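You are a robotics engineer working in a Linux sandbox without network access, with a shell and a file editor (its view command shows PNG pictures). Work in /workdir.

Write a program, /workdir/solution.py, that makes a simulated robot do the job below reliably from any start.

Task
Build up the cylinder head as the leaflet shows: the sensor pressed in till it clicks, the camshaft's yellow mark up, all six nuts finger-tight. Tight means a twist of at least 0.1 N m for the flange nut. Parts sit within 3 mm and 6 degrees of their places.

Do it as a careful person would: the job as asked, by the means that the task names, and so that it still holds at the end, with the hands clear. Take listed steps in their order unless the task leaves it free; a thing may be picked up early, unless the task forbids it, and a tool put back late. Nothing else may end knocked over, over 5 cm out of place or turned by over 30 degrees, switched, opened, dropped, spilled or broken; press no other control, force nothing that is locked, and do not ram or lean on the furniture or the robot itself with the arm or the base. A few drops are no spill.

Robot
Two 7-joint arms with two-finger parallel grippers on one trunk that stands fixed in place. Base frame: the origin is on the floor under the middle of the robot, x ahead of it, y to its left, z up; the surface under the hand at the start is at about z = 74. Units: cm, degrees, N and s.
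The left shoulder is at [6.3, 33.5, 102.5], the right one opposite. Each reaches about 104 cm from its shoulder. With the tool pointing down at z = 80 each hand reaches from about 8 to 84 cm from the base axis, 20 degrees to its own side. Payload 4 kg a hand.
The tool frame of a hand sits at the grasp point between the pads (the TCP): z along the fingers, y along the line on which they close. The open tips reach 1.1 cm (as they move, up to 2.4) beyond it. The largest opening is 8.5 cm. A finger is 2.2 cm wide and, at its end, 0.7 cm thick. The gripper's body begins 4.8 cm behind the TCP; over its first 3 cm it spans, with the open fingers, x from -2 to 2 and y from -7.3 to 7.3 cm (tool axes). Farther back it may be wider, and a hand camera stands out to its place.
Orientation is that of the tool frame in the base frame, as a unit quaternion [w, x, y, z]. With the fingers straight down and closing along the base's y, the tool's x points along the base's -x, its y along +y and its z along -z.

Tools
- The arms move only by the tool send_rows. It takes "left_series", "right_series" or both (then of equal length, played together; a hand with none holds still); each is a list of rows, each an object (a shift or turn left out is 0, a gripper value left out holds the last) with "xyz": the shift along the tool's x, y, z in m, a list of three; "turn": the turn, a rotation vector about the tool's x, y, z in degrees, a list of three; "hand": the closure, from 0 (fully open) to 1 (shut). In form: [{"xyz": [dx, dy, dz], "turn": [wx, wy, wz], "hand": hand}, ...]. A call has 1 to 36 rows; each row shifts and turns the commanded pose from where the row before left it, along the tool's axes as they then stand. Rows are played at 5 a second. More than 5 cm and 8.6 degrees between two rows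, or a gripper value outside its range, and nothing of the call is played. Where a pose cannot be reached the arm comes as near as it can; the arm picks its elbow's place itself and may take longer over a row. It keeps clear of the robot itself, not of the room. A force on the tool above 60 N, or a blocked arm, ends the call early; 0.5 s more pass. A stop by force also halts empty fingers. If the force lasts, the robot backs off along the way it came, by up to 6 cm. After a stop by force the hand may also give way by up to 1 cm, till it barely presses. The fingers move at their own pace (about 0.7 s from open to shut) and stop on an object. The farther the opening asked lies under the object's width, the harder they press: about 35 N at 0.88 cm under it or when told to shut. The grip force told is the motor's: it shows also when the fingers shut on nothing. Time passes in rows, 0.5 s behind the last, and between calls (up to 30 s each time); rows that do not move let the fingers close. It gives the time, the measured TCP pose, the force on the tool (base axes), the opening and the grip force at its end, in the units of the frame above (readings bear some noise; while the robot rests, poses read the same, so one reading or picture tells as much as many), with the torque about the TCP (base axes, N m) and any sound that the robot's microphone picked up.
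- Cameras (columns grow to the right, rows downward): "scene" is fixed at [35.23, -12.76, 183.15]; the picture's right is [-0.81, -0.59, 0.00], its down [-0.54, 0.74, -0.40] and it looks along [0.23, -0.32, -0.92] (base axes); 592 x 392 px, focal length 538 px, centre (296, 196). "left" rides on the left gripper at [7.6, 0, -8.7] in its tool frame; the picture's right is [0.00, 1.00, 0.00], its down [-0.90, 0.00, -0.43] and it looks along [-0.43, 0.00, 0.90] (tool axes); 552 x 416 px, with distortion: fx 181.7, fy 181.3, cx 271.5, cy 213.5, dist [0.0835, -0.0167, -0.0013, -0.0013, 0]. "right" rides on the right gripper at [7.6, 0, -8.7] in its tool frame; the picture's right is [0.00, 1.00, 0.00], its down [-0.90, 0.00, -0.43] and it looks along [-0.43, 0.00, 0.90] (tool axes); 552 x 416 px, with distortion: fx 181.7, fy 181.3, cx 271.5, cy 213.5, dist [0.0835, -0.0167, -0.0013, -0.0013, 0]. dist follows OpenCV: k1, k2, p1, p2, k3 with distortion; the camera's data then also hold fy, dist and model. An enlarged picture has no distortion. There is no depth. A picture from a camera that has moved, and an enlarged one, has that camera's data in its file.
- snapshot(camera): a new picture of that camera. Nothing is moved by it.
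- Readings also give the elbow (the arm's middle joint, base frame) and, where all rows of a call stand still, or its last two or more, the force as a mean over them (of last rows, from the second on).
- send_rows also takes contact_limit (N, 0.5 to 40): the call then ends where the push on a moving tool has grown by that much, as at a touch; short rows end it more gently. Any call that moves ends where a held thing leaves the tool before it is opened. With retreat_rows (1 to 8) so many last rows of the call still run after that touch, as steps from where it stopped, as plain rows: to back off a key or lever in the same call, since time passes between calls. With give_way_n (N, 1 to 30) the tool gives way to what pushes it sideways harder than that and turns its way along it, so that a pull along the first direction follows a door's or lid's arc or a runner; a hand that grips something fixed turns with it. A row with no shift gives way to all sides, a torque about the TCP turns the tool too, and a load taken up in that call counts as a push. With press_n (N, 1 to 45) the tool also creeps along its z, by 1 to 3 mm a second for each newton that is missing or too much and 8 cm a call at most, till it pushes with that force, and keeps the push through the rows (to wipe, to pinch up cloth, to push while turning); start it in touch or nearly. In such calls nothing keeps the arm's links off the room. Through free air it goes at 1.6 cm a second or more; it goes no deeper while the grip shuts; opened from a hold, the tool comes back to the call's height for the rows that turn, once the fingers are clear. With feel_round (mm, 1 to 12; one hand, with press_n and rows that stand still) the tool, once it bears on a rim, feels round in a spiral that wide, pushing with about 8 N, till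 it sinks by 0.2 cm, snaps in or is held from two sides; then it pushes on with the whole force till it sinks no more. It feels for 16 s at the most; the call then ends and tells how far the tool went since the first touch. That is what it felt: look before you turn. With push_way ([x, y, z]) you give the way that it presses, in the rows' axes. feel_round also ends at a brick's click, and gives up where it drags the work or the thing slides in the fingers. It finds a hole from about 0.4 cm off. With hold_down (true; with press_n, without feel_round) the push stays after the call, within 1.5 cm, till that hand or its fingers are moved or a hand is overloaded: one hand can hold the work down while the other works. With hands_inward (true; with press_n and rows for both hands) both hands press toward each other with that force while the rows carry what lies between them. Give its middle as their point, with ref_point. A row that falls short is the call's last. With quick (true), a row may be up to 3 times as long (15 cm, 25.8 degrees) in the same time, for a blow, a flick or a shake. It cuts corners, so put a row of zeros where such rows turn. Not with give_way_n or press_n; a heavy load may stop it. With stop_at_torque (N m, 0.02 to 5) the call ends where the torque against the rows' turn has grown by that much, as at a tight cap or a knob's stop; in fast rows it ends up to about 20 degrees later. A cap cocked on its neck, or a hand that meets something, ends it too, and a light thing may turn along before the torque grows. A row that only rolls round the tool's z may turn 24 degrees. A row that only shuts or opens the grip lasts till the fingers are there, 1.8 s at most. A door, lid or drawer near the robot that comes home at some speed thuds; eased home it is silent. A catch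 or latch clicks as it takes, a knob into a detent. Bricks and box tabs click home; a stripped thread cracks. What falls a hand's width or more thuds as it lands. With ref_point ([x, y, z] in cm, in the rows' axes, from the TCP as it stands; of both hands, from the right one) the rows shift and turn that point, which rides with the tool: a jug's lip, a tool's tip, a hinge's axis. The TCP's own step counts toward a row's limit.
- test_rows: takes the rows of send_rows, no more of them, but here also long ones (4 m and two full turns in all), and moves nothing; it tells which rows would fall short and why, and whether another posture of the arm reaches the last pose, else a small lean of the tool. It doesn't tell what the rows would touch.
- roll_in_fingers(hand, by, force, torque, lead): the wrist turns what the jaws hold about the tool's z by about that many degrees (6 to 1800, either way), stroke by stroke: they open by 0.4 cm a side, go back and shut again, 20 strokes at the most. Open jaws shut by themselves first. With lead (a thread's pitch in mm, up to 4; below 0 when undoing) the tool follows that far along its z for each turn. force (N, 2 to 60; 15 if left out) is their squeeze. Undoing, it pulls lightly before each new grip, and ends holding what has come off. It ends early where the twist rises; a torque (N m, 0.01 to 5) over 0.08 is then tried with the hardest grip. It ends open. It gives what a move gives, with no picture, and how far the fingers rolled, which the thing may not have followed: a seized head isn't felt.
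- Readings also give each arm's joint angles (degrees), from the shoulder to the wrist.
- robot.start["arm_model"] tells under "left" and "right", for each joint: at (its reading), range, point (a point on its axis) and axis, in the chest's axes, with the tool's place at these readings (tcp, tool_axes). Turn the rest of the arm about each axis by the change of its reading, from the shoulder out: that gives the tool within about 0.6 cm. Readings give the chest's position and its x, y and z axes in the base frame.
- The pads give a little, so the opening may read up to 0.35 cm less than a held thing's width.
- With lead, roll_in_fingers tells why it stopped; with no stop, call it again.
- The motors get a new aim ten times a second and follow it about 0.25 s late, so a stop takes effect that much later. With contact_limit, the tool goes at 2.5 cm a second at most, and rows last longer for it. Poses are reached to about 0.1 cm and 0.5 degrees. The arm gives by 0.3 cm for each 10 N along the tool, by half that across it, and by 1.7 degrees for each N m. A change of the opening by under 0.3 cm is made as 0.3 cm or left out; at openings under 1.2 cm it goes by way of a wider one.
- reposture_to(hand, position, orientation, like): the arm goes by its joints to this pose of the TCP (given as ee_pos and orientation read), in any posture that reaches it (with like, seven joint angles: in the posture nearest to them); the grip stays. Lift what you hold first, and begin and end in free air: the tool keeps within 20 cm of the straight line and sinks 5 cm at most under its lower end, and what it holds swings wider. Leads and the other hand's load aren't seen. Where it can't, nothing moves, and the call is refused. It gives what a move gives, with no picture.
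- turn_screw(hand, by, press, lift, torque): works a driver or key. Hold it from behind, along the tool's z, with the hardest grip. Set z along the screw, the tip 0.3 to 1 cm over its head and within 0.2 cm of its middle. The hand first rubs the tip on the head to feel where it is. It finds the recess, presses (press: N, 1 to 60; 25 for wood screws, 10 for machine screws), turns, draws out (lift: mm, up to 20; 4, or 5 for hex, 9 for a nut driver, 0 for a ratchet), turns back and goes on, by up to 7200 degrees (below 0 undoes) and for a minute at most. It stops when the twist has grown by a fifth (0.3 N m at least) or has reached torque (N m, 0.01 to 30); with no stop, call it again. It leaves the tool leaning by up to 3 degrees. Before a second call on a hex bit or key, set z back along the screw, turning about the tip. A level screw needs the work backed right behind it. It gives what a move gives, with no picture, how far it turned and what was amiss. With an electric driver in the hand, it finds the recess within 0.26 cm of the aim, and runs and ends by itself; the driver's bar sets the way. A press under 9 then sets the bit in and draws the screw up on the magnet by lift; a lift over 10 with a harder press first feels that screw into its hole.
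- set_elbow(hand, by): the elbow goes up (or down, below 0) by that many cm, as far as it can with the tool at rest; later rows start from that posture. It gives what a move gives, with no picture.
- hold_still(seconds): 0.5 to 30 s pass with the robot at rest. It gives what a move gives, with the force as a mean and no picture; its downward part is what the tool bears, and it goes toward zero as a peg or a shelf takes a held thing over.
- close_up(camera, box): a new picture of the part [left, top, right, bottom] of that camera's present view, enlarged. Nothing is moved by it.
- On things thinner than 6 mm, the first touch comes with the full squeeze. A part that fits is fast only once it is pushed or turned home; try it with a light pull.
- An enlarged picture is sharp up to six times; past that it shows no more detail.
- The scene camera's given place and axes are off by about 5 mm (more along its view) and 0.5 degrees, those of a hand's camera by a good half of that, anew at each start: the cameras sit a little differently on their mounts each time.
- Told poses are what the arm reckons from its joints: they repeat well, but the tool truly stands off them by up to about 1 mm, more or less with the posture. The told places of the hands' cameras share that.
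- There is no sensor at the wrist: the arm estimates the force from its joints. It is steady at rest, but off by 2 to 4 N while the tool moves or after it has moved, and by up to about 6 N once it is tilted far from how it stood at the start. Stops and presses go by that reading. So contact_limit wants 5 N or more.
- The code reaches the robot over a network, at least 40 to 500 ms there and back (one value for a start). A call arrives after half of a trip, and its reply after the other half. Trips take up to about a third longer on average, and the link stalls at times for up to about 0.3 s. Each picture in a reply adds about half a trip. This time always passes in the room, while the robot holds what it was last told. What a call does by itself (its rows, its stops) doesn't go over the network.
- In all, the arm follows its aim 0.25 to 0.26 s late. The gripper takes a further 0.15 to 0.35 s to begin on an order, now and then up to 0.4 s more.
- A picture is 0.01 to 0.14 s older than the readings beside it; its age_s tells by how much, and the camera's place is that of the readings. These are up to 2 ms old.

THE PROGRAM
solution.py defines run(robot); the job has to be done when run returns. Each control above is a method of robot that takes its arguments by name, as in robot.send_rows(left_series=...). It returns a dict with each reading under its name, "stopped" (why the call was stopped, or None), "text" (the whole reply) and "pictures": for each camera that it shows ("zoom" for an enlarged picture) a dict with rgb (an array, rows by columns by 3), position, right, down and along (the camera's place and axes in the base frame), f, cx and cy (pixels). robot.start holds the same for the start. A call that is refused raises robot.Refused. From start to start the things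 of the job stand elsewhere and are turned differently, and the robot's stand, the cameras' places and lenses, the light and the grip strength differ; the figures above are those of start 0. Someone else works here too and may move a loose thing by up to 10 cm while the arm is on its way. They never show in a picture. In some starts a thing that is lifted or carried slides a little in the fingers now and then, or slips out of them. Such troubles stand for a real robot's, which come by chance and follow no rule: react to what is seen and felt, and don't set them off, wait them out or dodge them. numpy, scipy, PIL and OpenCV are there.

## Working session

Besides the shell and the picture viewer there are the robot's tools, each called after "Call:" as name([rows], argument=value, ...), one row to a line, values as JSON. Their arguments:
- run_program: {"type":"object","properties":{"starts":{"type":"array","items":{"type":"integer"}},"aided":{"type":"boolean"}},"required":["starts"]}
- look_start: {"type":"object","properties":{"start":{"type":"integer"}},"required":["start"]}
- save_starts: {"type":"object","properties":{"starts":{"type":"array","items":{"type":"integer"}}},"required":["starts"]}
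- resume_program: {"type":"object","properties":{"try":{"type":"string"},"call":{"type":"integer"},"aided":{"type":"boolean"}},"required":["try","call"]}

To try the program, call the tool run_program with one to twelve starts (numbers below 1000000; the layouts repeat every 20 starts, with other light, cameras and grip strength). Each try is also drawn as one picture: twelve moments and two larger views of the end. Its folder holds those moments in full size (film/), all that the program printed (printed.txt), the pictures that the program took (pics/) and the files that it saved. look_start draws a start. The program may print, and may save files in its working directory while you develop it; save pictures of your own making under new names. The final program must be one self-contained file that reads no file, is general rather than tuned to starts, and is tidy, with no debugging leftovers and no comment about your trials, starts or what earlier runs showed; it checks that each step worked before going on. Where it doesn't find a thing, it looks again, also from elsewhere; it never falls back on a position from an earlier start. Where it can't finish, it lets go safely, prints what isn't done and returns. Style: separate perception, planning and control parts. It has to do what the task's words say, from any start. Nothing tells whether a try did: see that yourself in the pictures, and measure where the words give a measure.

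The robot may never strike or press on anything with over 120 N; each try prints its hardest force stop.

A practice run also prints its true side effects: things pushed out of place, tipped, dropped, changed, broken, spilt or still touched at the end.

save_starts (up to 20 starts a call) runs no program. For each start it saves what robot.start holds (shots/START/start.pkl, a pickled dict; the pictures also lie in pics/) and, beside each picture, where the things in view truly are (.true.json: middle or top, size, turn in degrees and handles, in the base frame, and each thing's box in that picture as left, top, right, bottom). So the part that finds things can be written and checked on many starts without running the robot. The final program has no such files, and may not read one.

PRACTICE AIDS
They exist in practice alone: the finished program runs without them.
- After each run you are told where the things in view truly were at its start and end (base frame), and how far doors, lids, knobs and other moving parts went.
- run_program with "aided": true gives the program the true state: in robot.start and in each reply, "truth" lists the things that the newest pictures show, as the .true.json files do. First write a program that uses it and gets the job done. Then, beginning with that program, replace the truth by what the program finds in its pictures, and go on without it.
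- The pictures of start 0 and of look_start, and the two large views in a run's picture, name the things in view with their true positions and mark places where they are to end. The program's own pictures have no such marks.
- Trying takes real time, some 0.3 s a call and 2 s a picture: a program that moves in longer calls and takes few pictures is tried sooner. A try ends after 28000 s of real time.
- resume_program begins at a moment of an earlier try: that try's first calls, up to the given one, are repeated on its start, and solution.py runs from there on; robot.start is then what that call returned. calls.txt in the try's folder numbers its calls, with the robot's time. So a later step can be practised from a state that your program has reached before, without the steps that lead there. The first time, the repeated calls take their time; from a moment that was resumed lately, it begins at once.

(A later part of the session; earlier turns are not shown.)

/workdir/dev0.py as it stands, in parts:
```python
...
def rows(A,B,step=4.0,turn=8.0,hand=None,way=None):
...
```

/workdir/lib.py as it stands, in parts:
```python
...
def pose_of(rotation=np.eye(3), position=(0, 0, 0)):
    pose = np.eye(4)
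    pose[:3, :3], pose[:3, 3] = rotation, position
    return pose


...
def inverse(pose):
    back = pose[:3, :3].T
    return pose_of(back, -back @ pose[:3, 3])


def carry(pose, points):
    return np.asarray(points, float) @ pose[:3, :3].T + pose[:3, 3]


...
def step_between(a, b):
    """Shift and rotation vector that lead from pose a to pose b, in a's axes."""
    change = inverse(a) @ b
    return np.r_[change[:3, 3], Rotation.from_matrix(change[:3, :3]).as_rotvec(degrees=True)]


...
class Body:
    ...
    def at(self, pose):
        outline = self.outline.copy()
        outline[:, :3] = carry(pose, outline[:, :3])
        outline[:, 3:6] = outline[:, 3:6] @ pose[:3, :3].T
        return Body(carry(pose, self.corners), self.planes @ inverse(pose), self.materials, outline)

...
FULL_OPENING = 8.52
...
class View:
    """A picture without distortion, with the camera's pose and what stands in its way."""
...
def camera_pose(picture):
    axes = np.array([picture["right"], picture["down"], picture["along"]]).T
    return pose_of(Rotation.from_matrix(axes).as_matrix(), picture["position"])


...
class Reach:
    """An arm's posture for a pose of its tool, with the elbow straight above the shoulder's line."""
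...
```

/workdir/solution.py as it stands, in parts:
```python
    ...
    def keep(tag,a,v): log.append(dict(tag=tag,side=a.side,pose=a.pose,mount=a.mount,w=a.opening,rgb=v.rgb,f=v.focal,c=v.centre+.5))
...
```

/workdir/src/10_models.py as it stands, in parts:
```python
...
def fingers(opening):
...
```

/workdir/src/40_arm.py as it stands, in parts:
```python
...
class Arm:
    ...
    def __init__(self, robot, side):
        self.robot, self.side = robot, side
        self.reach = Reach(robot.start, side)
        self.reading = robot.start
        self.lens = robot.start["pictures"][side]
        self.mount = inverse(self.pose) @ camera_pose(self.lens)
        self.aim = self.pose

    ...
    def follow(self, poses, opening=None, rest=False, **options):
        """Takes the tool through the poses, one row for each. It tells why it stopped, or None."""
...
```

```bash
cd /workdir && cat src/20_pictures.py src/25_scene.py
```

```text
# ======================================================================================
# Perception: pictures, colours and edges
# ======================================================================================

# For each material some typical looks: their share, then the mean and the spread of
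# log(red / green), log(green / blue) and log(brightness / the bench's brightness).
LOOKS = {
    "bench": [(0.7, 0.66, 0.18, 0.0, 0.12, 0.08, 0.25), (0.3, 0.62, 0.22, -0.5, 0.15, 0.12, 0.4)],
    "wood": [(0.7, 0.28, 0.52, 0.45, 0.08, 0.14, 0.25), (0.3, 0.40, 0.80, -0.2, 0.10, 0.22, 0.4)],
    "plate": [(1.0, -0.33, -0.20, -0.25, 0.15, 0.12, 0.35)],
    "alloy": [(0.8, 0.04, 0.07, 0.45, 0.06, 0.08, 0.35), (0.2, 0.20, 0.15, -0.1, 0.12, 0.09, 0.35)],
    "steel": [(0.6, 0.05, 0.06, 0.40, 0.07, 0.08, 0.45), (0.4, 0.35, 0.14, -0.3, 0.18, 0.10, 0.45)],
    "dark": [(0.8, 0.03, 0.0, -0.8, 0.10, 0.10, 0.50), (0.2, 0.25, 0.10, -1.2, 0.15, 0.12, 0.4)],
    "brass": [(0.4, 0.12, 0.65, 0.6, 0.08, 0.28, 0.3), (0.6, 0.32, 1.05, -0.2, 0.2, 0.3, 0.55)],
    "blue": [(1.0, -0.35, -0.5, -0.3, 0.2, 0.18, 0.5)],
    "paper": [(0.7, 0.05, 0.10, 0.75, 0.05, 0.08, 0.25), (0.3, 0.0, 0.05, 0.0, 0.15, 0.15, 0.6)],
}
BENCH, UNKNOWN = MATERIALS.index("bench"), len(MATERIALS)
ANY_LOOK = -1.4             # the log density of a colour about which nothing is known
EDGE_BINS = 8


class View:
    """A picture without distortion, with the camera's pose and what stands in its way."""

    def __init__(self, picture, pose, screen=None):
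        self.rgb, self.pose, self.screen = picture["rgb"], pose, screen
        self.focal = picture["f"]
        self.centre = np.array([picture["cx"], picture["cy"]]) - 0.5
        self.size = np.array(self.rgb.shape[1::-1])

    @property
    def eye(self):
        return self.pose[:3, 3]

    def project(self, points):
        local = carry(inverse(self.pose), points)
        return local[..., :2] / np.maximum(local[..., 2:], 0.5) * self.focal + self.centre

    def rays(self, pixels):
        flat = (np.asarray(pixels, float) - self.centre) / self.focal
        return np.concatenate([flat, np.ones_like(flat[..., :1])], -1) @ self.pose[:3, :3].T

    def at_height(self, pixels, height):
        rays = self.rays(pixels)
        return self.eye + rays * (height - self.eye[2]) / np.minimum(rays[..., 2:], -0.05)

    def scale(self, point):
        """Pixels for each cm at that point."""
        return self.focal / max(carry(inverse(self.pose), point)[2], 0.5)

    def holds(self, pixels, border=4):
        return np.all((pixels > border) & (pixels < self.size - 1 - border), -1)

    def paint(self, canvas, body, origin=(0, 0), zoom=1.0, value=None):
        """Draws the body's prisms, the far ones first, each with its material's number."""
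        pixels = np.clip((self.project(body.corners) - origin + 0.5) * zoom - 0.5, -5000, 5000)
        pixels = np.int32(pixels * 16)
        for index in np.argsort(-np.linalg.norm(body.corners.mean(1) - self.eye, axis=1)):
            cv2.fillConvexPoly(canvas, cv2.convexHull(pixels[index]),
                               int(body.materials[index] if value is None else value), cv2.LINE_8, 4)
        return canvas

    def mask(self, body, grow=0):
        mask = self.paint(np.zeros(self.size[::-1], np.uint8), body, value=1)
        return cv2.dilate(mask, disc(grow)) > 0

    @cached_property
    def looks(self):
        """The log density of each pixel's colour under each material, and last under none."""
        logs = np.log(cv2.GaussianBlur(np.float32(self.rgb), (0, 0), 0.7) + 6)
        red, green, blue = cv2.split(logs)
        hue, warmth, light = red - green, green - blue, (red + green + blue) / 3
        reddish = (hue > 0.4) & (hue > warmth + 0.2)
        light -= np.median(light[reddish]) if reddish.mean() > 0.03 else np.median(light) - 0.4
        layers = []
        for material in MATERIALS:
            density = np.full(hue.shape, 0.03 * np.exp(ANY_LOOK), np.float32)
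            for share, *look in LOOKS[material]:
                misfit = sum(((value - mean) / spread) ** 2 for value, mean, spread
                             in zip((hue, warmth, light), look[:3], look[3:]))
                density += np.exp(-misfit / 2) * float(share / 15.75 / np.prod(look[3:]))
            layers.append(np.log(density))
        return np.dstack([*layers, np.full(hue.shape, ANY_LOOK, np.float32)])

    @cached_property
    def smooth(self):
        return cv2.GaussianBlur(np.sqrt(np.float32(self.rgb)), (0, 0), 0.8)

    @cached_property
    def slopes(self):
        """The gradient of the colour that changes most, and the weakest that counts as an edge."""
        dx, dy = (cv2.Sobel(self.smooth, cv2.CV_32F, *order, scale=1 / 8) for order in ((1, 0), (0, 1)))
        strongest = np.argmax(dx ** 2 + dy ** 2, 2)[..., None]
        dx, dy = (np.take_along_axis(d, strongest, 2)[..., 0] for d in (dx, dy))
        return dx, dy, max(0.07, 3.2 * np.percentile(np.hypot(dx, dy), 30))

    @cached_property
    def edge_distances(self):
        """For each direction of an edge, how far the nearest such edge is from each pixel."""
        dx, dy, least = self.slopes
        edges = cv2.Canny(np.int16(dx * 1000), np.int16(dy * 1000), 800 * least, 1300 * least,
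                          L2gradient=True) > 0
        bins = np.arctan2(dy, dx) / np.pi * EDGE_BINS
        return np.array([cv2.distanceTransform(
            np.uint8(~(edges & (np.abs(wrapped(bins - index, EDGE_BINS)) < 1.15))), cv2.DIST_L2, 3)
            for index in range(EDGE_BINS)])

    def edge_distance(self, pixels, normals):
        bins = np.round(np.arctan2(normals[:, 1], normals[:, 0]) / np.pi * EDGE_BINS).astype(int)
        column, row = (np.clip(np.round(pixels[..., i]).astype(int), 0, self.size[i] - 1) for i in (0, 1))
        return self.edge_distances[bins % EDGE_BINS, row, column]

    def nearest_edges(self, pixels, normals, reach):
        """How far along each normal the best edge lies, and how much it can be trusted."""
        steps = np.arange(-reach - 2, reach + 3)
        across = pixels[:, None] + steps[:, None] * normals[:, None]
        tangents = normals[:, None, ::-1] * [1, -1]
        profile = sum(cv2.remap(self.smooth, np.float32(across + side * tangents), None, cv2.INTER_LINEAR)
                      for side in (-1.2, 0, 1.2)) / 3
        slope = np.linalg.norm(profile[:, 2:] - profile[:, :-2], axis=2) / 2
        before, middle, after = slope[:, :-2], slope[:, 1:-1], slope[:, 2:]
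        peaks = (middle >= before) & (middle > after) & (middle > self.slopes[2])
        merit = peaks * np.sqrt(middle) * np.exp(-(steps[2:-2] / reach) ** 2)
        best = np.arange(len(pixels)), merit.argmax(1)
        bend = np.minimum(before[best] - 2 * middle[best] + after[best], -1e-6)
        return (steps[2:-2][best[1]] + (before[best] - after[best]) / bend / 2,
                peaks[best] * np.minimum(middle[best] / 0.4, 1))


@dataclass
class Fit:
    pose: np.ndarray
    support: float = 0.0    # the share of the visible outline that lies on edges
    samples: int = 0


def outline_in(view, outline):
    """Where the outline's samples are, in space and in the picture, and their normals there."""
    points, tangents = outline[:, :3], outline[:, 3:6]
    points = points + outline[:, 6:7] * unit(np.cross(tangents, points - view.eye))
    pixels = view.project(points)
    return points, pixels, unit(view.project(points + 0.01 * tangents) - pixels)[:, ::-1] * [1, -1]


def visible_outline(view, body, screens):
    """Which samples of the placed body's outline the view shows."""
    points, pixels, _ = outline_in(view, body.outline)
    back = unit(view.eye - points)
    shown = view.holds(pixels) & (np.abs(np.sum(back * body.outline[:, 3:6], 1)) < 0.97)
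    for other, shrink in ((body, 0.02), *((screen, 0.0) for screen in screens if screen)):
        if not shown.any():
            break
        corners = view.project(other.corners)
        other = other.only(np.all((corners.max(1) > pixels[shown].min(0))
                                  & (corners.min(1) < pixels[shown].max(0)), 1))
        if len(other.planes):
            enter, leave = other.crossings(points[shown], back[shown], shrink)
            shown[shown] = ~np.any(leave > np.maximum(enter, 0.05 + body.outline[shown, 7:]), 1)
    return shown


def fit_edges(view, body, pose, frame, spread, screen=None, coarse=True):
    """Moves the body so that its outline falls on the picture's edges.

    It is free to shift along and to turn about the frame's axes by about the six spreads.
    """
    spread, step = np.asarray(spread, float), np.zeros(6)
    scale = view.scale(frame[:3, 3])
    chance = np.random.default_rng(0)

    def posed():
        return frame @ nudge(step * spread) @ inverse(frame) @ pose

    def linearised(shown):
        points, pixels, normals = outline_in(view, body.at(posed()).outline[shown])
        axes = frame[:3, :3].T
        motions = [*axes, *(np.radians(np.cross(axis, points - frame[:3, 3])) for axis in axes)]
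        flow = np.stack([view.project(points + 0.01 * motion) - pixels for motion in motions], -1)
        return pixels, normals, flow * 100 * spread

    for stage in ("coarse", "coarse", 3, 2, 2)[0 if coarse else 2:]:
        if stage != 2:
            shown = visible_outline(view, body.at(posed()), (view.screen, screen))
            if shown.sum() < 15:
                return Fit(pose)
        pixels, normals, flow = linearised(shown)
        if stage == "coarse":
            some = chance.permutation(len(pixels))[:250]
            step += best_guess(view, pixels[some], normals[some], flow[some], step, chance)
            continue
        offsets, trust = view.nearest_edges(pixels, normals, stage + int(scale / 50))
        rates, change = np.einsum("ni,nik->nk", normals, flow), np.zeros(6)
        for _ in range(6):
            weights = trust / (1 + ((rates @ change - offsets) / (0.3 * stage + scale / 200)) ** 2) ** 2
            change = np.linalg.solve(rates.T @ (rates * weights[:, None]) + np.eye(6),
                                     rates.T @ (weights * offsets) - step)
        step += change
    pixels, normals, _ = linearised(shown)
    near = view.edge_distance(pixels, normals) <= max(1.0, 0.035 * scale)
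    return Fit(posed(), near.mean(), len(near))


def best_guess(view, pixels, normals, flow, step, chance):
    """The change, among random ones that narrow round by round, that best meets the edges."""
    mean, root = np.zeros(6), np.eye(6)
    for _ in range(7):
        guesses = mean + chance.standard_normal((300, 6)) @ root.T
        guesses[0] = mean
        slack = max(1.0, 0.4 * np.sqrt(np.mean((flow @ root) ** 2) * 6))
        distance = view.edge_distance(pixels + np.moveaxis(flow @ guesses.T, 2, 0), normals)
        merit = np.mean(1 / (1 + (distance / slack) ** 2), 1) - 0.002 * np.sum((step + guesses) ** 2, 1)
        best = guesses[np.argsort(-merit)[:24]]
        mean, root = best.mean(0), np.linalg.cholesky(0.8 * np.cov(best.T) + 0.15 * root @ root.T)
    return best[0]


def gains_over(view, background):
    """How much better each material explains each pixel than the background that is expected.

    The last layer tells how far the background fails to explain it. Where nothing is
    expected, all layers are zero.
    """
    expected = np.full(background.shape, -np.inf, np.float32)
    for material in np.unique(background[background < UNKNOWN]):
        near = cv2.dilate(np.uint8(background == material), disc(2)) > 0
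        expected[near] = np.maximum(expected[near], view.looks[near, material])
    gains = np.clip(view.looks - np.maximum(expected, ANY_LOOK)[..., None], -3, 3)
    gains[..., UNKNOWN] = np.clip(ANY_LOOK - expected, 0, 3)
    gains[background == UNKNOWN] = 0
    return gains


def match_colours(view, gains, body, poses, reach, detail=30):
    """Slides the body, in each of the poses, over the picture by up to reach cm.

    It gives the best place of each as (score, pose), the best first. The score counts the
    colour gain inside the body, less what is unexplained just round it, in cm2.
    """
    middle = carry(poses[0], body.points).mean(0)
    scale, centre = view.scale(middle), view.project(middle)
    half = max(np.abs(view.project(carry(pose, body.points)) - centre).max() for pose in poses)
    zoom = min(1.0, detail / 2 / half)
    inner, slide = int(half * zoom) + 4, int(np.ceil(reach * scale * zoom))
    origin = centre + 0.5 - (inner + 0.5) / zoom
    layers = [*np.unique(body.materials), UNKNOWN]
    window = cv2.blur(np.ascontiguousarray(gains[..., layers]), (int(1 / zoom) | 1,) * 2)
    corner = centre - (inner + slide) / zoom
    window = cv2.warpAffine(window, np.c_[np.eye(2) / zoom, corner], (2 * (inner + slide) + 1,) * 2,
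                            flags=cv2.INTER_LINEAR | cv2.WARP_INVERSE_MAP)
    found = []
    for pose in poses:
        labels = view.paint(np.full((2 * inner + 1,) * 2, UNKNOWN, np.uint8), body.at(pose), origin, zoom)
        template = np.float32(labels[..., None] == layers)
        outside = template[..., -1]
        template[..., -1] = -0.5 * (cv2.erode(outside, disc(1)) - cv2.erode(outside, disc(3)))
        _, score, _, place = cv2.minMaxLoc(cv2.matchTemplate(window, template, cv2.TM_CCORR))
        offset = view.at_height(centre + (np.array(place) - slide) / zoom, middle[2]) - middle
        found.append((score / (scale * zoom) ** 2, moved(pose, offset)))
    return sorted(found, key=lambda match: -match[0])


def blobs(mask, least):
    """The pixels (column, row) of each patch of the mask with at least that many, largest first."""
    count, labels, stats, _ = cv2.connectedComponentsWithStats(np.uint8(mask))
    order = sorted(range(1, count), key=lambda index: -stats[index, cv2.CC_STAT_AREA])
    return [np.argwhere(labels == index)[:, ::-1] for index in order
            if stats[index, cv2.CC_STAT_AREA] >= least]


# ======================================================================================
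# Perception: the things on the bench
# ======================================================================================

BENCH_HEIGHT = 74.0
TIPPINGS = np.array([turn(Y, pitch) @ turn(X, roll) for pitch in range(-20, 21, 2) for roll in range(-20, 21, 2)])


def camera_pose(picture):
    axes = np.array([picture["right"], picture["down"], picture["along"]]).T
    return pose_of(Rotation.from_matrix(axes).as_matrix(), picture["position"])


def swivelled(kind, pose, yaws):
    """The pose, turned by each yaw about the upright through the thing's middle."""
    middle = shift(*carry(pose, kind.middle))
    return [middle @ turn(Z, yaw) @ inverse(middle) @ pose for yaw in yaws]


def distinct(matches, count, apart=(3, 40)):
    """The best matches whose poses differ by more than that distance or angle."""
    kept = []
    for match in sorted(matches, key=lambda match: -match[0]):
        if len(kept) < count and all(np.any(np.array(gap_between(match[1], other[1])) > apart) for other in kept):
            kept.append(match)
    return kept


def bench_points(view, level):
    """The points of the bench's top that the view shows bare."""
    bare = view.looks[..., BENCH] > np.delete(view.looks, [BENCH, MATERIALS.index("steel")], 2).max(2)
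    patches = blobs(cv2.morphologyEx(np.uint8(bare), cv2.MORPH_OPEN, disc(3)), 1500)
    pixels = np.vstack([np.zeros((0, 2)), *(patch[::3] for patch in patches)])
    return view.at_height(pixels[view.rays(pixels)[:, 2] < -0.2], level)


def inside(outline, point):
    """How far the point lies inside a convex outline on the bench."""
    return cv2.pointPolygonTest(outline, (float(point[0]), float(point[1])), True)


def find_large(view, kind, spots, yaws, fits_in):
    """Finds a large thing that stands near one of the spots, turned by one of yaws(spot)."""
    gains = gains_over(view, np.full(view.size[::-1], BENCH))
    matches = [match_colours(view, gains, kind.body, [moved(turn(Z, yaw), spot) for yaw in yaws(spot)], 9)[0]
               for spot in spots]
    things = [Thing(kind, np.eye(4), 0.0)]
    for _, pose in distinct([match for match in matches if fits_in(match[1])], 6, (4, 15)):
        for _ in range(2):
            _, pose = match_colours(view, gains, kind.body, swivelled(kind, pose, range(-8, 9, 2)), 3, 80)[0]
        fit = fit_edges(view, kind.body, pose, pose, (0.7, 0.7, 0.4, 0.1, 0.1, 2))
        things.append(Thing(kind, fit.pose, fit.support))
    return max(things, key=lambda thing: thing.support)


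def find_head(view):
    """The head, which stands on the bench and faces the robot; None where it is not seen."""
    points = bench_points(view, BENCH_HEIGHT)
    points = points[np.hypot(*points[:, :2].T) < 125]
    if len(points) < 100:
        return None
    bench = cv2.convexHull(np.float32(points[:, :2]))
    spots = [np.array([x, y, BENCH_HEIGHT]) for x in range(0, 106, 13) for y in range(-91, 92, 13)
             if inside(bench, (x, y)) > 0 and np.hypot(x, y) < 105]
    head = find_large(view, HEAD, spots, lambda spot: heading(spot) - 90 + np.arange(-72, 73, 12),
                      lambda pose: inside(bench, pose[:3, 3]) > 5)
    return head if head.support > 0.5 else None


def find_leaflet(view, head):
    """The leaflet, which stands behind the head and faces it; None where it is not seen."""
    spots = carry(head.pose, [(x, y, 0) for x in range(-26, 27, 13) for y in (22, 35)])
    leaflet = find_large(view, LEAFLET, spots, lambda spot: heading(head.pose[:3, 0]) + np.arange(-30, 31, 10),
                         lambda pose: True)
    return leaflet if leaflet.support > 0.5 else None


class Scene:
    """What is known of the bench: the fixtures, the loose parts and those that are fitted."""

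    def __init__(self, head):
        self.head = head
        self.fixtures = {HEAD: head}
        self.loose, self.fitted = [], []
        self.bare = np.zeros(Relief(head.pose).heights.shape, np.uint8)[::10, ::10].copy()
        self.bench = None
        self.ground = Relief(head.pose).raised_by(head.body)

    @property
    def level(self):
        return self.head.pose[2, 3]

    def things(self, but=None):
        return [thing for thing in (*self.fixtures.values(), *self.fitted, *self.loose) if thing is not but]

    def screen(self, but=None):
        return join(*(thing.body for thing in self.things(but)))

    def set_fixture(self, thing):
        old = self.fixtures.get(thing.kind)
        if old is None or np.abs(old.body.points - thing.body.points).max() > 0.06:
            self.fixtures[thing.kind] = thing
            self.ground = Relief(self.head.pose).raised_by(*(other.body for other in self.fixtures.values()))

    def note_bench(self, view):
        """Adds what the view shows bare to what is known of the bench's top."""
        points = bench_points(view, self.level)
        cells = np.int32(np.round(self.ground.cells(points) / 10))
        cells = cells[np.all((cells >= 0) & (cells < self.bare.shape[::-1]), 1)]
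        self.bare[cells[:, 1], cells[:, 0]] = 1
        whole = blobs(cv2.morphologyEx(self.bare, cv2.MORPH_CLOSE, disc(3)), 1)
        if whole:
            corners = lifted(cv2.convexHull(np.int32(whole[0]))[:, 0] + Relief.LOW, 0, 2)
            self.bench = cv2.convexHull(np.float32(carry(self.head.pose, corners)[:, :2]))

    def gains(self, view, known, hidden):
        """The colour gains over the bench and the known things, with the hidden bodies left out."""
        rows, columns = np.mgrid[:view.size[1]:4, :view.size[0]:4]
        pixels = np.c_[columns.ravel(), rows.ravel()]
        points, corners = view.at_height(pixels, self.level)[:, :2], self.bench[:, 0]
        sides = unit(np.roll(corners, -1, 0) - corners)[:, ::-1] * [-1, 1]
        on_bench = np.all(points @ sides.T - np.sum(sides * corners, 1) > 0.3, 1).reshape(rows.shape)
        background = cv2.resize(np.uint8(np.where(on_bench, BENCH, UNKNOWN)), tuple(view.size),
                                interpolation=cv2.INTER_NEAREST)
        for thing in known:
            view.paint(background, thing.body)
        plain = np.isin(background, [MATERIALS.index(name) for name in ("bench", "wood", "plate")])
        for body in filter(None, hidden):
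            plain &= ~view.mask(body)
        background[cv2.erode(np.uint8(plain), disc(1 + 0.08 * view.scale(view.at_height(view.size / 2, self.level)))) == 0] = UNKNOWN
        return gains_over(view, background)

    def resting_poses(self, view, kind, pose):
        """The poses near that one, seen at the same place, in which the thing may rest."""
        def along_ray(pose, rise):
            middle = carry(pose, kind.middle)
            return moved(pose, view.at_height(view.project(middle), middle[2] + rise) - middle)

        def dropped(pose, tippings):
            for _ in range(2):
                middle = shift(*carry(pose, kind.middle))
                tipped = middle @ tippings @ inverse(middle) @ pose
                gaps = self.ground.clearance(tipped, kind.middle + 0.85 * (kind.skin - kind.middle) * [1, 1, 1])
                best = np.argmax(gaps - 0.3 * np.sqrt(1 - np.minimum(tippings[:, 2, 2], 1)))
                gap = gaps[best] - 0.15 * (middle[2, 3] - carry(tipped[best], kind.skin)[:, 2].min())
                pose = along_ray(pose, -gap)
            return moved(tipped[best], carry(pose, kind.middle) - middle[:3, 3])

        flat = along_ray(pose, self.level - carry(pose, kind.skin)[:, 2].min())
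        poses = [dropped(pose, TIPPINGS), dropped(pose, np.eye(4)[None]), flat]
        return [match[1] for match in distinct([(-index, pose) for index, pose in enumerate(poses)], 3, (0.25, 1))]

    def recognise(self, view, gains, kinds, patch):
        """The thing of one of these kinds that best explains a patch of the picture."""
        ray = unit(view.rays(patch.mean(0)))
        enter, leave = join(*(thing.body for thing in self.fixtures.values())).crossings([view.eye], [ray])
        level = max([self.level, *(view.eye[2] + ray[2] * enter[leave > enter])])
        spot = view.at_height(patch.mean(0), level + 0.8) - 0.8 * Z
        reach = np.ptp(patch, axis=0).max() / view.scale(spot) / 2 + 0.5
        matches = []
        for kind in kinds:
            for rest, like in kind.rests:
                poses = [kind.laid(rest, yaw, spot) for yaw in range(0, 360 // like, 15)]
                matches += [(*match, kind) for match in distinct(match_colours(view, gains, kind.body, poses, reach), 2)]
        matches.sort(key=lambda match: -match[0])
        best, screen = (0.0, None), join(*(thing.body for thing in self.fixtures.values()))
        for score, pose, kind in matches[:5]:
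            if score < max(0.55 * matches[0][0], 0.5):
                break
            score, pose = match_colours(view, gains, kind.body, swivelled(kind, pose, range(-9, 10, 3)), 0.5, 60)[0]
            for resting in self.resting_poses(view, kind, pose):
                tipped = angle_between(resting[2, :3], pose[2, :3]) > 1
                spread = (0.15, 0.15, 0.15, 3, 3, 4) if tipped else (0.15, 0.15, 0.05, 0.2, 0.2, 4)
                fit = fit_edges(view, kind.body, resting, shift(*carry(resting, kind.middle)), spread,
                                screen if resting[2, 3] < self.level else None)
                merit = fit.support + 0.5 * score / matches[0][0]
                if merit > best[0]:
                    best = merit, Thing(kind, fit.pose, fit.support)
                    best[1].score = score
        return best[1]
```

```bash
cd /workdir && cat src/30_reach.py src/40_arm.py solution.py dv.py t1.py tr.py mont.py build.sh
```

```text
# ======================================================================================
# Planning: what the arms can reach, and the ways between poses
# ======================================================================================

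class Reach:
    """An arm's posture for a pose of its tool, with the elbow straight above the shoulder's line."""

    def __init__(self, start, side):
        chest = pose_of(np.array(start["chest axes"]).T, start["chest position"])
        model = start["arm_model"][side]
        joints, tcp = carry(chest, model["point"]), carry(chest, model["tcp"])
        self.sign = -np.sign(model["axis"][0][2])
        self.shoulder = np.array([*joints[0, :2], joints[1, 2]])
        self.upper, self.lower, self.tool = (
            np.linalg.norm(a - b) for a, b in ((joints[1], joints[3]), (joints[3], joints[5]), (joints[5], tcp)))
        self.longest = self.upper + self.lower - 0.5

    def wrist(self, poses):
        return poses[..., :3, 3] - self.tool * poses[..., :3, 2]

    def posture(self, poses):
        """The wrist's distance, the elbow's place, the wrist's bend in the arm's plane and in
        all, and the twist of the last joint."""
        wrist, fingers_way = self.wrist(poses), poses[..., :3, 2]
        distance = np.linalg.norm(wrist - self.shoulder, axis=-1)
        out = unit(wrist - self.shoulder)
        hinge = unit(np.cross(Z, out))
        along = np.clip((self.upper ** 2 - self.lower ** 2 + distance ** 2) / (2 * distance),
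                        -self.upper, self.upper)[..., None]
        elbow = self.shoulder + along * out + np.sqrt(self.upper ** 2 - along ** 2) * np.cross(out, hinge)
        forearm = unit(wrist - elbow)
        below = np.cross(hinge, forearm)
        dip = np.arctan2(np.sum(fingers_way * below, -1), np.sum(fingers_way * forearm, -1))
        raised = np.maximum(np.radians(20) - dip, 0)[..., None]
        bend_axis = np.cross(np.cos(raised) * forearm - np.sin(raised) * below, fingers_way)
        twist = np.arctan2(-np.sum(bend_axis * poses[..., :3, 0], -1), -np.sum(bend_axis * poses[..., :3, 1], -1))
        return distance, elbow, np.degrees(dip), angle_between(forearm, fingers_way), np.degrees(twist)

    def twist(self, pose):
        return self.posture(pose)[4]

    def strain(self, poses):
        """How awkward each pose is for the arm; infinite where it is out of reach."""
        distance, _, dip, bend, twist = self.posture(poses)
        strain = (np.maximum(distance - self.longest + 2, 0) / 4 + (twist / 170) ** 4
                  + np.maximum(25 - dip, 0) / 30)
        fine = (distance < self.longest) & (distance > 28) & (dip > 0) & (bend < 110) & (np.abs(twist) < 148)
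        return np.where(fine, strain, np.inf)

    def leaned_in(self, pose):
        """The pose, leaned about its TCP as little as brings the wrist within reach."""
        for _ in range(40):
            excess = np.linalg.norm(self.wrist(pose) - self.shoulder) - self.longest
            if excess < 0.02:
                break
            axis = np.cross(pose[:3, 2], pose[:3, 3] - self.shoulder)
            lean = turn(axis, min(np.degrees(excess / self.tool), 5))
            pose = pose_of(lean[:3, :3] @ pose[:3, :3], pose[:3, 3])
        return pose

    def joints(self, pose):
        """The seven joint angles of the posture."""
        _, elbow, _, bend, twist = self.posture(pose)
        upper, forearm = unit(elbow - self.shoulder), unit(self.wrist(pose) - elbow)
        roll = angle_about(forearm, np.cross(upper, forearm), np.cross(forearm, pose[:3, 2]))
        return [float(angle) for angle in (
            -self.sign * heading(upper), angle_between(upper, Z), 0, angle_between(upper, forearm),
            self.sign * roll, bend, self.sign * twist)]

    def swing(self, start, goal, start_twist, count=24):
        """Poses on the straight line from start to goal that keep the last joint in its range."""
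        axis = np.cross(start[:3, 2], goal[:3, 2])
        lean, goal_twist = angle_between(start[:3, 2], goal[:3, 2]), self.twist(goal)
        start_twist += wrapped(self.twist(start) - start_twist)
        poses = []
        for part in np.linspace(0, 1, count + 1):
            pose = pose_of(turn(axis, lean * part)[:3, :3] @ start[:3, :3],
                           start[:3, 3] + part * (goal[:3, 3] - start[:3, 3]))
            pose = pose @ turn(Z, start_twist + part * (goal_twist - start_twist) - self.twist(pose))
            poses.append(pose)
        return np.array(poses)

    def parking(self):
        side = np.sign(self.shoulder[1])
        return pointing_down(self.shoulder + [14, 28 * side, 9], 63 * side)

    def viewpoint(self, target, height):
        """A pose from which the camera sees the target, from as nearly above as the arm reaches."""
        out = unit((target - self.shoulder) * [1, 1, 0])
        for back in np.arange(0, 80, 2.0):
            lean = 12 + np.degrees(np.arctan2(back, height)) / 2 + min(back, 12)
            tool = pointing_down((0, 0, 0), heading(out)) @ turn(Y, lean)
            pose = moved(tool, target + height * Z - back * out - carry(tool, CAMERA_MOUNT[:3, 3]))
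            if np.linalg.norm(self.wrist(pose) - self.shoulder) < self.longest - 1:
                break
        return pose, back


# ======================================================================================
# Control: the arms
# ======================================================================================

class Trouble(Exception):
    """A step did not go as planned."""


class Arm:
    """One arm with its gripper and its camera."""

    MOST_ROWS = 36

    def __init__(self, robot, side):
        self.robot, self.side = robot, side
        self.reach = Reach(robot.start, side)
        self.reading = robot.start
        self.lens = robot.start["pictures"][side]
        self.mount = inverse(self.pose) @ camera_pose(self.lens)
        self.aim = self.pose

    def read(self, name):
        return self.reading[f"{self.side}_{name}"]

    @property
    def pose(self):
        w, x, y, z = self.read("orientation")
        return pose_of(Rotation.from_quat([x, y, z, w]).as_matrix(), self.read("ee_pos"))

    @property
    def opening(self):
        return float(np.clip(self.read("width"), 0, FULL_OPENING))

    @property
    def twist(self):
        return self.reach.sign * self.read("joint angles")[6]

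    def send(self, rows, **options):
        """Plays rows. It tells why they were cut short, or None."""
        self.reading = self.robot.send_rows(**{f"{self.side}_series": rows}, **options)
        short = any(f"{self.side} hand out of reach" in key for key in self.reading)
        return self.reading["stopped"] or ("out of reach" if short else None)

    def follow(self, poses, opening=None, rest=False, **options):
        """Takes the tool through the poses, one row for each. It tells why it stopped, or None."""
        steps = [step_between(a, b) for a, b in zip([self.aim, *poses], poses)]
        rows = [{"xyz": (step[:3] / 100).tolist(), "turn": step[3:].tolist()} for step in steps]
        rows += [{}] * rest
        if opening is not None:
            rows[0] = {**rows[0], "hand": closure(opening)}
        for first in range(0, len(rows), self.MOST_ROWS):
            stop = self.send(rows[first:first + self.MOST_ROWS], **options)
            if stop:
                self.aim = self.pose
                return stop
        self.aim = poses[-1]
        return None

    def grip(self, opening):
        self.send([{"hand": closure(opening)}])
        self.aim = self.pose

    def picture(self, target, scale):
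        """A view of the target with about so many pixels for each cm, as far as the camera can."""
        lens, size = self.lens, np.array(self.lens["rgb"].shape[1::-1])
        local = carry(inverse(self.pose @ self.mount), target)
        local[2] = max(local[2], 0.5 * np.linalg.norm(local))
        matrix = np.array([[lens["f"], 0, lens["cx"]], [0, lens["fy"], lens["cy"]], [0, 0, 1]])
        pixel = cv2.projectPoints(local[None], np.zeros(3), np.zeros(3), matrix, np.array(lens["dist"]))[0].ravel()
        half = size / 2 / np.clip(scale * local[2] / lens["f"], 1.15, 6)
        pixel = np.clip(pixel, half, size - half)
        self.reading = self.robot.close_up(
            camera=self.side, box=[int(value) for value in (*(pixel - half), *(pixel + half))])
        self.aim = self.pose
        return View(self.reading["pictures"]["zoom"], self.pose @ self.mount,
                    fingers(self.opening).at(self.pose))


def closure(opening):
    return float(np.clip(1 - opening / FULL_OPENING, 0, 1))


def paced(poses, stride=4.7, sweep=8.2):
    """Poses along the same way, a row apart, with a gentle start and end."""
    steps = np.array([step_between(a, b) for a, b in zip(poses, poses[1:])])
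    lengths = np.maximum(np.linalg.norm(steps[:, :3], axis=1) / stride,
                         np.linalg.norm(steps[:, 3:], axis=1) / sweep) + 1e-9
    marks = np.r_[0, np.cumsum(lengths)]
    speeds = np.ones(int(np.ceil(marks[-1] + 1)) if marks[-1] > 0.5 else 1)
    speeds[[0, -1]] = 0.5
    result = []
    for mark in np.cumsum(speeds) / speeds.sum() * marks[-1]:
        index = min(np.searchsorted(marks, mark, "right") - 1, len(steps) - 1)
        result.append(poses[index] @ nudge(steps[index] * (mark - marks[index]) / lengths[index]))
    return result
import sys,time,pickle; sys.path.insert(0,'/workdir')
from lib import *
def run(robot):
    t0=time.time(); arms=[Arm(robot,s) for s in('left','right')]; log=[]
    def keep(tag,a,v): log.append(dict(tag=tag,side=a.side,pose=a.pose,mount=a.mount,w=a.opening,rgb=v.rgb,f=v.focal,c=v.centre+.5))
    def go(a,P):
        stop=a.follow(paced(a.reach.swing(a.aim,P,a.twist)),rest=True); e1=step_between(P,a.pose)
        print(a.side,stop or '',np.round(a.reach.joints(P)),a.read('joint angles'),e1.round(2))
    for a in arms:
        v=a.picture(carry(a.pose,[0,0,-.5]),33); keep('fingers',a,v)
        go(a,a.reach.parking())
        v=a.picture(carry(a.pose,[0,0,-.5]),33); keep('fingers',a,v)
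    r=robot.snapshot(camera='scene'); p=r['pictures']['scene']; v=View(p,camera_pose(p))
    head=find_head(v); log.append(dict(tag='scene',p=p,head=head.pose))
    last=None
    for x in (0,-34,36):
        tgt=carry(head.pose,[x,2,0]); a=min(arms,key=lambda a:(a.reach.viewpoint(tgt,38)[1],a is not last))
        if last and a is not last: go(last,last.reach.parking())
        last=a; P,back=a.reach.viewpoint(tgt,38); print('back',back); go(a,P)
        keep('wide',a,a.picture(tgt,7))
        if x==0: keep('head',a,a.picture(tgt+8*Z,15))
        for dx in(-9,9):
            for dy in(-10,10): keep('tile',a,a.picture(carry(head.pose,[x+dx,2+dy,0]),15))
    pickle.dump(log,open('log.pkl','wb')); print('real',round(t0),round(time.time()-t0),'sim',a.reading['t'])
"""dev helpers on top of lib"""
import json,glob,pickle,time,sys
from lib import *
from PIL import Image
from mont import mont
def pic(f):
    c=json.load(open(f[:-4]+'.json')); c['rgb']=np.array(Image.open(f).convert('RGB')); return c
def told(c):
    U,_,V=np.linalg.svd(np.array([c['right'],c['down'],c['along']]).T); return pose_of(U@V,c['position'])
def vw(run,n,e=np.zeros(6),screen=None):
    c=pic(glob.glob(f'/workdir/runs/{run}*/pics/{n:03d}_*.png')[0]); return View(c,told(c)@nudge(e),screen)
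eR=np.array([-0.015,-0.072,-0.407,-0.026,0.172,0.167])
H3=moved(turn(Z,-89.95),[65.99,1.565,74.0])
def over(v,bodies,s=1,screens=(),gamma=.7,r=.7):
    im=cv2.resize((255*(v.rgb/255.)**gamma).astype(np.uint8),None,fx=s,fy=s,interpolation=cv2.INTER_CUBIC)
    for b in bodies:
        sh=visible_outline(v,b,(v.screen,*screens))
        if not sh.any(): continue
        _,px,n=outline_in(v,b.outline[sh]); d=v.edge_distance(px,n)
        for u,k in zip(px,d): cv2.circle(im,tuple((((u+.5)*s-.5)*16).astype(int)),int(16*r),(0,255,0) if k<=1.5 else (255,0,255),-1,cv2.LINE_AA,4)
    return im
def crop(im,c,r): 
    c=np.int32(c); return np.pad(im,((r,r),(r,r),(0,0)))[c[1]:c[1]+2*r,c[0]:c[0]+2*r]
from dv import *
I=[];Hs={}
for s in range(20):
    c=pic(f'shots/{s}/pics/000_scene.png'); v=View(c,told(c)); t=time.time()
    h=find_head(v); t1=time.time()-t
    if not h: print(s,'none'); continue
    l=find_leaflet(v,h)
    print(s,h.pose[:3,3].round(1),round(heading(h.pose[:3,0]),1),round(h.support,2),'leaf',l and (step_between(h.pose,l.pose).round(1),round(l.support,2)),round(t1,1),round(time.time()-t,1))
    Hs[s]=h.pose
pickle.dump(Hs,open('heads.pkl','wb'))
import json,glob,pickle
def truth(s):
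    out={}
    for c in ('scene','left','right'):
        try: d=json.load(open(f'shots/{s}/pics/000_{c}.true.json'))
        except Exception as e: continue
        for t in d['things']:
            out[(t['name'],tuple(t.get('centre',t.get('top',[0]))))]=t
    return list(out.values())
if __name__=='__main__':
    from collections import Counter
    for s in range(20):
        T=truth(s)
        d=pickle.load(open(f'shots/{s}/start.pkl','rb'))
        print(s,dict(Counter(t['name'] for t in T)))
        print('   L',d['left_ee_pos'],'R',d['right_ee_pos'],'cam',d['pictures']['scene']['position'],d['pictures']['scene']['f'], d['chest position'])
import sys
from PIL import Image, ImageDraw
def mont(files,out,cols=3,scale=1.0,label=True):
    ims=[Image.open(f).convert('RGB') if isinstance(f,str) else Image.fromarray(f) for f in files]
    w=int(max(i.width for i in ims)*scale); h=int(max(i.height for i in ims)*scale)
    rows=(len(ims)+cols-1)//cols
    W=Image.new('RGB',(w*cols,h*rows))
    for k,im in enumerate(ims):
        im=im.resize((int(im.width*scale),int(im.height*scale)),Image.LANCZOS)
        if label and isinstance(files[k],str): ImageDraw.Draw(im).text((3,3),files[k].split('/')[-1][:-4],fill=(255,255,0))
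        W.paste(im,((k%cols)*w,(k//cols)*h))
    W.save(out)
if __name__=='__main__':
    mont(sys.argv[4:],sys.argv[1],int(sys.argv[2]),float(sys.argv[3]))
#!/bin/bash
cd /workdir && cat src/*.py > lib.py && python3 -c "import lib" && [ "$1" = sol ] && cp lib.py solution.py
exit 0
```

```bash
cd /workdir && ls runs/005_start3/pics | head -8; cat runs/005_start3/pics/$(ls runs/005_start3/pics | grep json | sed -n 4p); echo; cat runs/005_start3/pics/$(ls runs/005_start3/pics | grep json | sed -n 5p); echo; cat runs/013_start3/pics/*zoom*.json | head -40; cat start0/pics/000_left.json; cat runs/013_start3/calls.txt
```

```text
000_left.json
000_left.png
000_right.json
000_right.png
000_scene.json
000_scene.png
005_zoom.json
005_zoom.png
{"position": [59.86, 2.2, 107.73], "right": [0.4828, 0.8757, 0.009], "down": [0.7887, -0.4393, 0.4301], "along": [0.3805, -0.2007, -0.9028], "f": 414.1, "cx": 254.4, "cy": 311.4, "age_s": 0.067}
{"position": [59.87, 2.18, 107.73], "right": [0.483, 0.8756, 0.0091], "down": [0.7885, -0.4395, 0.4302], "along": [0.3807, -0.2006, -0.9027], "f": 779.1, "cx": 66.1, "cy": 505.4, "age_s": 0.078}
{"position": [35.41, 16.12, 114.9], "right": [0.0011, 1.0, 0.0002], "down": [0.903, -0.0011, 0.4296], "along": [0.4296, -0.0003, -0.903], "f": 367.3, "cx": 276.1, "cy": 101.4, "age_s": 0.083}{"position": [46.67, -1.91, 116.05], "right": [0.0001, 1.0, -0.0008], "down": [0.9022, 0.0003, 0.4314], "along": [0.4314, -0.0008, -0.9022], "f": 181.7, "cx": 271.5, "cy": 213.5, "fy": 181.3, "dist": [0.0835, -0.0167, -0.0013, -0.0013, 0], "model": "radial", "age_s": 0.021}1 0.1 s close_up
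```

```bash
cd /workdir && python3 - <<'E'
import re
s=open('src/40_arm.py').read()
old=s[s.index('    def __init__(self, robot, side):'):s.index('    def follow(')]
new='''    def __init__(self, robot, side):
        self.robot, self.side = robot, side
        self.reach = Reach(robot.start, side)
        self.note(robot.start)
        self.lens = robot.start["pictures"][side]
        self.told_mount = self.mount = inverse(self.pose) @ camera_pose(self.lens)
        self.aim = self.pose

    def note(self, reply):
        """Takes over the readings of a reply."""
        self.reply = reply
        w, x, y, z = self.read("orientation")
        self.pose = pose_of(Rotation.from_quat([x, y, z, w]).as_matrix(), self.read("ee_pos"))
        self.opening = float(np.clip(self.read("width"), 0, FULL_OPENING))
        self.twist = self.reach.sign * self.read("joint angles")[6]

    def read(self, name):
        return self.reply[f"{self.side}_{name}"]

    def send(self, rows, **options):
        """Plays rows. It tells why they were cut short, or None."""
        self.note(self.robot.send_rows(**{f"{self.side}_series": rows}, **options))
        short = any(f"{self.side} hand out of reach" in key for key in self.reply)
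        return self.reply["stopped"] or ("out of reach" if short else None)

'''
s=s.replace(old,new)
old=s[s.index('        self.reading = self.robot.close_up('):s.index('def closure')]
new='''        box = [int(value) for value in (*(pixel - half), *(pixel + half))]
        picture = self.robot.close_up(camera=self.side, box=box)["pictures"]["zoom"]
        self.pose = camera_pose(picture) @ inverse(self.told_mount)
        return View(picture, self.pose @ self.mount, fingers(self.opening).at(self.pose))


'''
s=s.replace(old,new)
open('src/40_arm.py','w').write(s)
s=open('solution.py').read()
s=s.replace("a.reading['t']","a.reply['t']").replace("v=a.picture(carry(a.pose,[0,0,-.5]),33); keep('fingers',a,v)\n    r=","v=a.picture(carry(a.pose,[0,0,-.5]),33); keep('fingers',a,v); print('rest err',step_between(a.aim,a.pose).round(2))\n    r=")
open('solution.py','w').write(s)
E
./build.sh; cat solution.py | sed -n 8,14p
```

```text
        print(a.side,stop or '',np.round(a.reach.joints(P)),a.read('joint angles'),e1.round(2))
    for a in arms:
        v=a.picture(carry(a.pose,[0,0,-.5]),33); keep('fingers',a,v)
        go(a,a.reach.parking())
        v=a.picture(carry(a.pose,[0,0,-.5]),33); keep('fingers',a,v); print('rest err',step_between(a.aim,a.pose).round(2))
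    r=robot.snapshot(camera='scene'); p=r['pictures']['scene']; v=View(p,camera_pose(p))
    head=find_head(v); log.append(dict(tag='scene',p=p,head=head.pose))
```

Call:
run_program(starts=[3])

```text
start 3: the program ran to its end; ended at 31 s after 27 calls; force stops 0; side effects: none; picture: runs/014_start3/film.png
truly, at the start (base frame, cm): lash adjuster middle [74.5, 32.8, 75.8], turned 91.0 degrees; roller follower middle [81.9, 24.2, 74.9], turned -144.0 degrees; lash adjuster middle [75.2, 13.8, 74.6], turned 91.0 degrees; roller follower middle [58.1, 18.6, 74.9], turned 91.0 degrees; lash adjuster middle [66.9, 19.3, 74.6], turned 179.0 degrees; roller follower middle [52.2, 30.8, 74.9], turned -134.0 degrees; lash adjuster middle [83.2, 15.0, 75.8], turned 33.0 degrees; roller follower middle [80.0, 2.8, 74.9], turned -66.0 degrees; camshaft middle [71.2, -22.1, 78.1], turned -180.0 degrees; bearing cap middle [82.5, -4.5, 74.9], turned 150.0 degrees; bearing cap middle [69.2, -39.1, 74.9], turned -133.0 degrees; bearing cap middle [61.6, -33.5, 74.9], turned -141.0 degrees; flange nut middle [72.7, -33.0, 74.6], turned -131.0 degrees; flange nut middle [60.4, -50.9, 74.6], turned -72.0 degrees; flange nut middle [72.5, -28.4, 74.6], turned 113.0 degrees; flange nut middle [54.1, -31.7, 74.6], turned -160.0 degrees
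truly, at the end (base frame, cm): lash adjuster middle [74.5, 32.8, 75.8], turned 91.0 degrees; roller follower middle [81.9, 24.2, 74.9], turned -144.0 degrees; lash adjuster middle [75.2, 13.8, 74.6], turned 91.0 degrees; roller follower middle [58.1, 18.6, 74.9], turned 91.0 degrees; lash adjuster middle [66.9, 19.3, 74.6], turned 179.0 degrees; roller follower middle [52.2, 30.8, 74.9], turned -134.0 degrees; lash adjuster middle [83.2, 15.0, 75.8], turned 33.0 degrees; roller follower middle [80.0, 2.8, 74.9], turned -66.0 degrees; camshaft middle [71.2, -22.1, 78.1], turned -180.0 degrees; bearing cap middle [82.5, -4.5, 74.9], turned 150.0 degrees; bearing cap middle [69.2, -39.1, 74.9], turned -133.0 degrees; bearing cap middle [61.6, -33.5, 74.9], turned -141.0 degrees; flange nut middle [72.7, -33.0, 74.6], turned -131.0 degrees; flange nut middle [60.4, -50.9, 74.6], turned -72.0 degrees; flange nut middle [72.5, -28.4, 74.6], turned 113.0 degrees; flange nut middle [54.1, -31.7, 74.6], turned -160.0 degrees
left  [117.   0.   0.  94.  -0.  86.   0.] [-55.8, -0.5, 7.9, 94.3, 0.0, 85.9, 0.7] [ 0.   -0.06  0.01 -0.12  0.2  -0.03]
rest err [ 0.02 -0.03  0.02 -0.    0.19  0.08]
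right  [117.   0.   0.  94.   0.  86.   0.] [-107.2, 1.6, -44.0, 92.7, 0.8, 86.3, 0.4] [-0.01 -0.02 -0.03  0.35 -0.08 -0.23]
rest err [-0.04 -0.03 -0.03  0.32 -0.25 -0.29]
back 0.0
left  [27. 37.  0. 59. -0. 72.  0.] [12.9, 40.9, -32.6, 58.2, 23.5, 74.4, -13.1] [-0.06  0.07 -0.03  0.04 -0.09  0.26]
back 0.0
left  [-2. 26.  0. 78. -0. 64.  0.] [-19.4, 29.1, -28.3, 77.2, 16.2, 65.2, -11.9] [-0.06 -0.04 -0.03 -0.11  0.06 -0.04]
left  [117.   0.   0.  94.  -0.  86.   0.] [-63.3, -0.2, 0.6, 93.9, -0.2, 86.3, 0.9] [-0.03 -0.04 -0.1  -0.16  0.04 -0.03]
back 0.0
right  [-2. 26.  0. 79.  0. 64. -0.] [-32.7, 36.6, -57.1, 77.1, 35.5, 71.3, -25.6] [-0.   -0.11 -0.05  0.07  0.06 -0.2 ]
real 1798854115 27 sim 30.7
```

View /workdir/runs/014_start3/film.png

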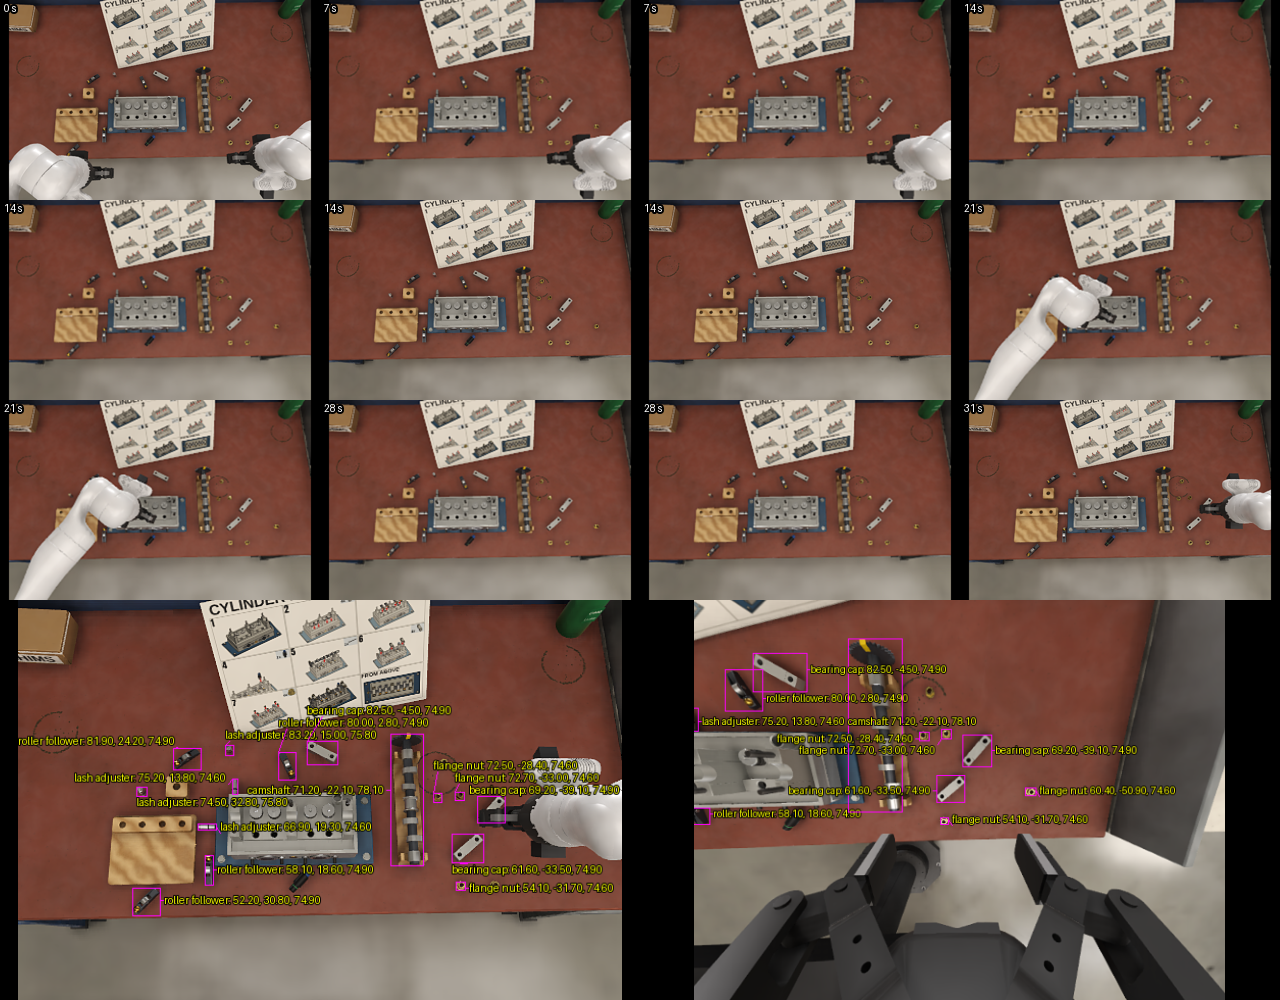

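```bash
cd /workdir && ls runs/014_start3/pics/*.png | wc -l; python3 mont.py v/a.png 4 0.7 $(ls runs/014_start3/pics/*zoom.png | sed -n '1,2p;4,13p')
```

```text
24
```

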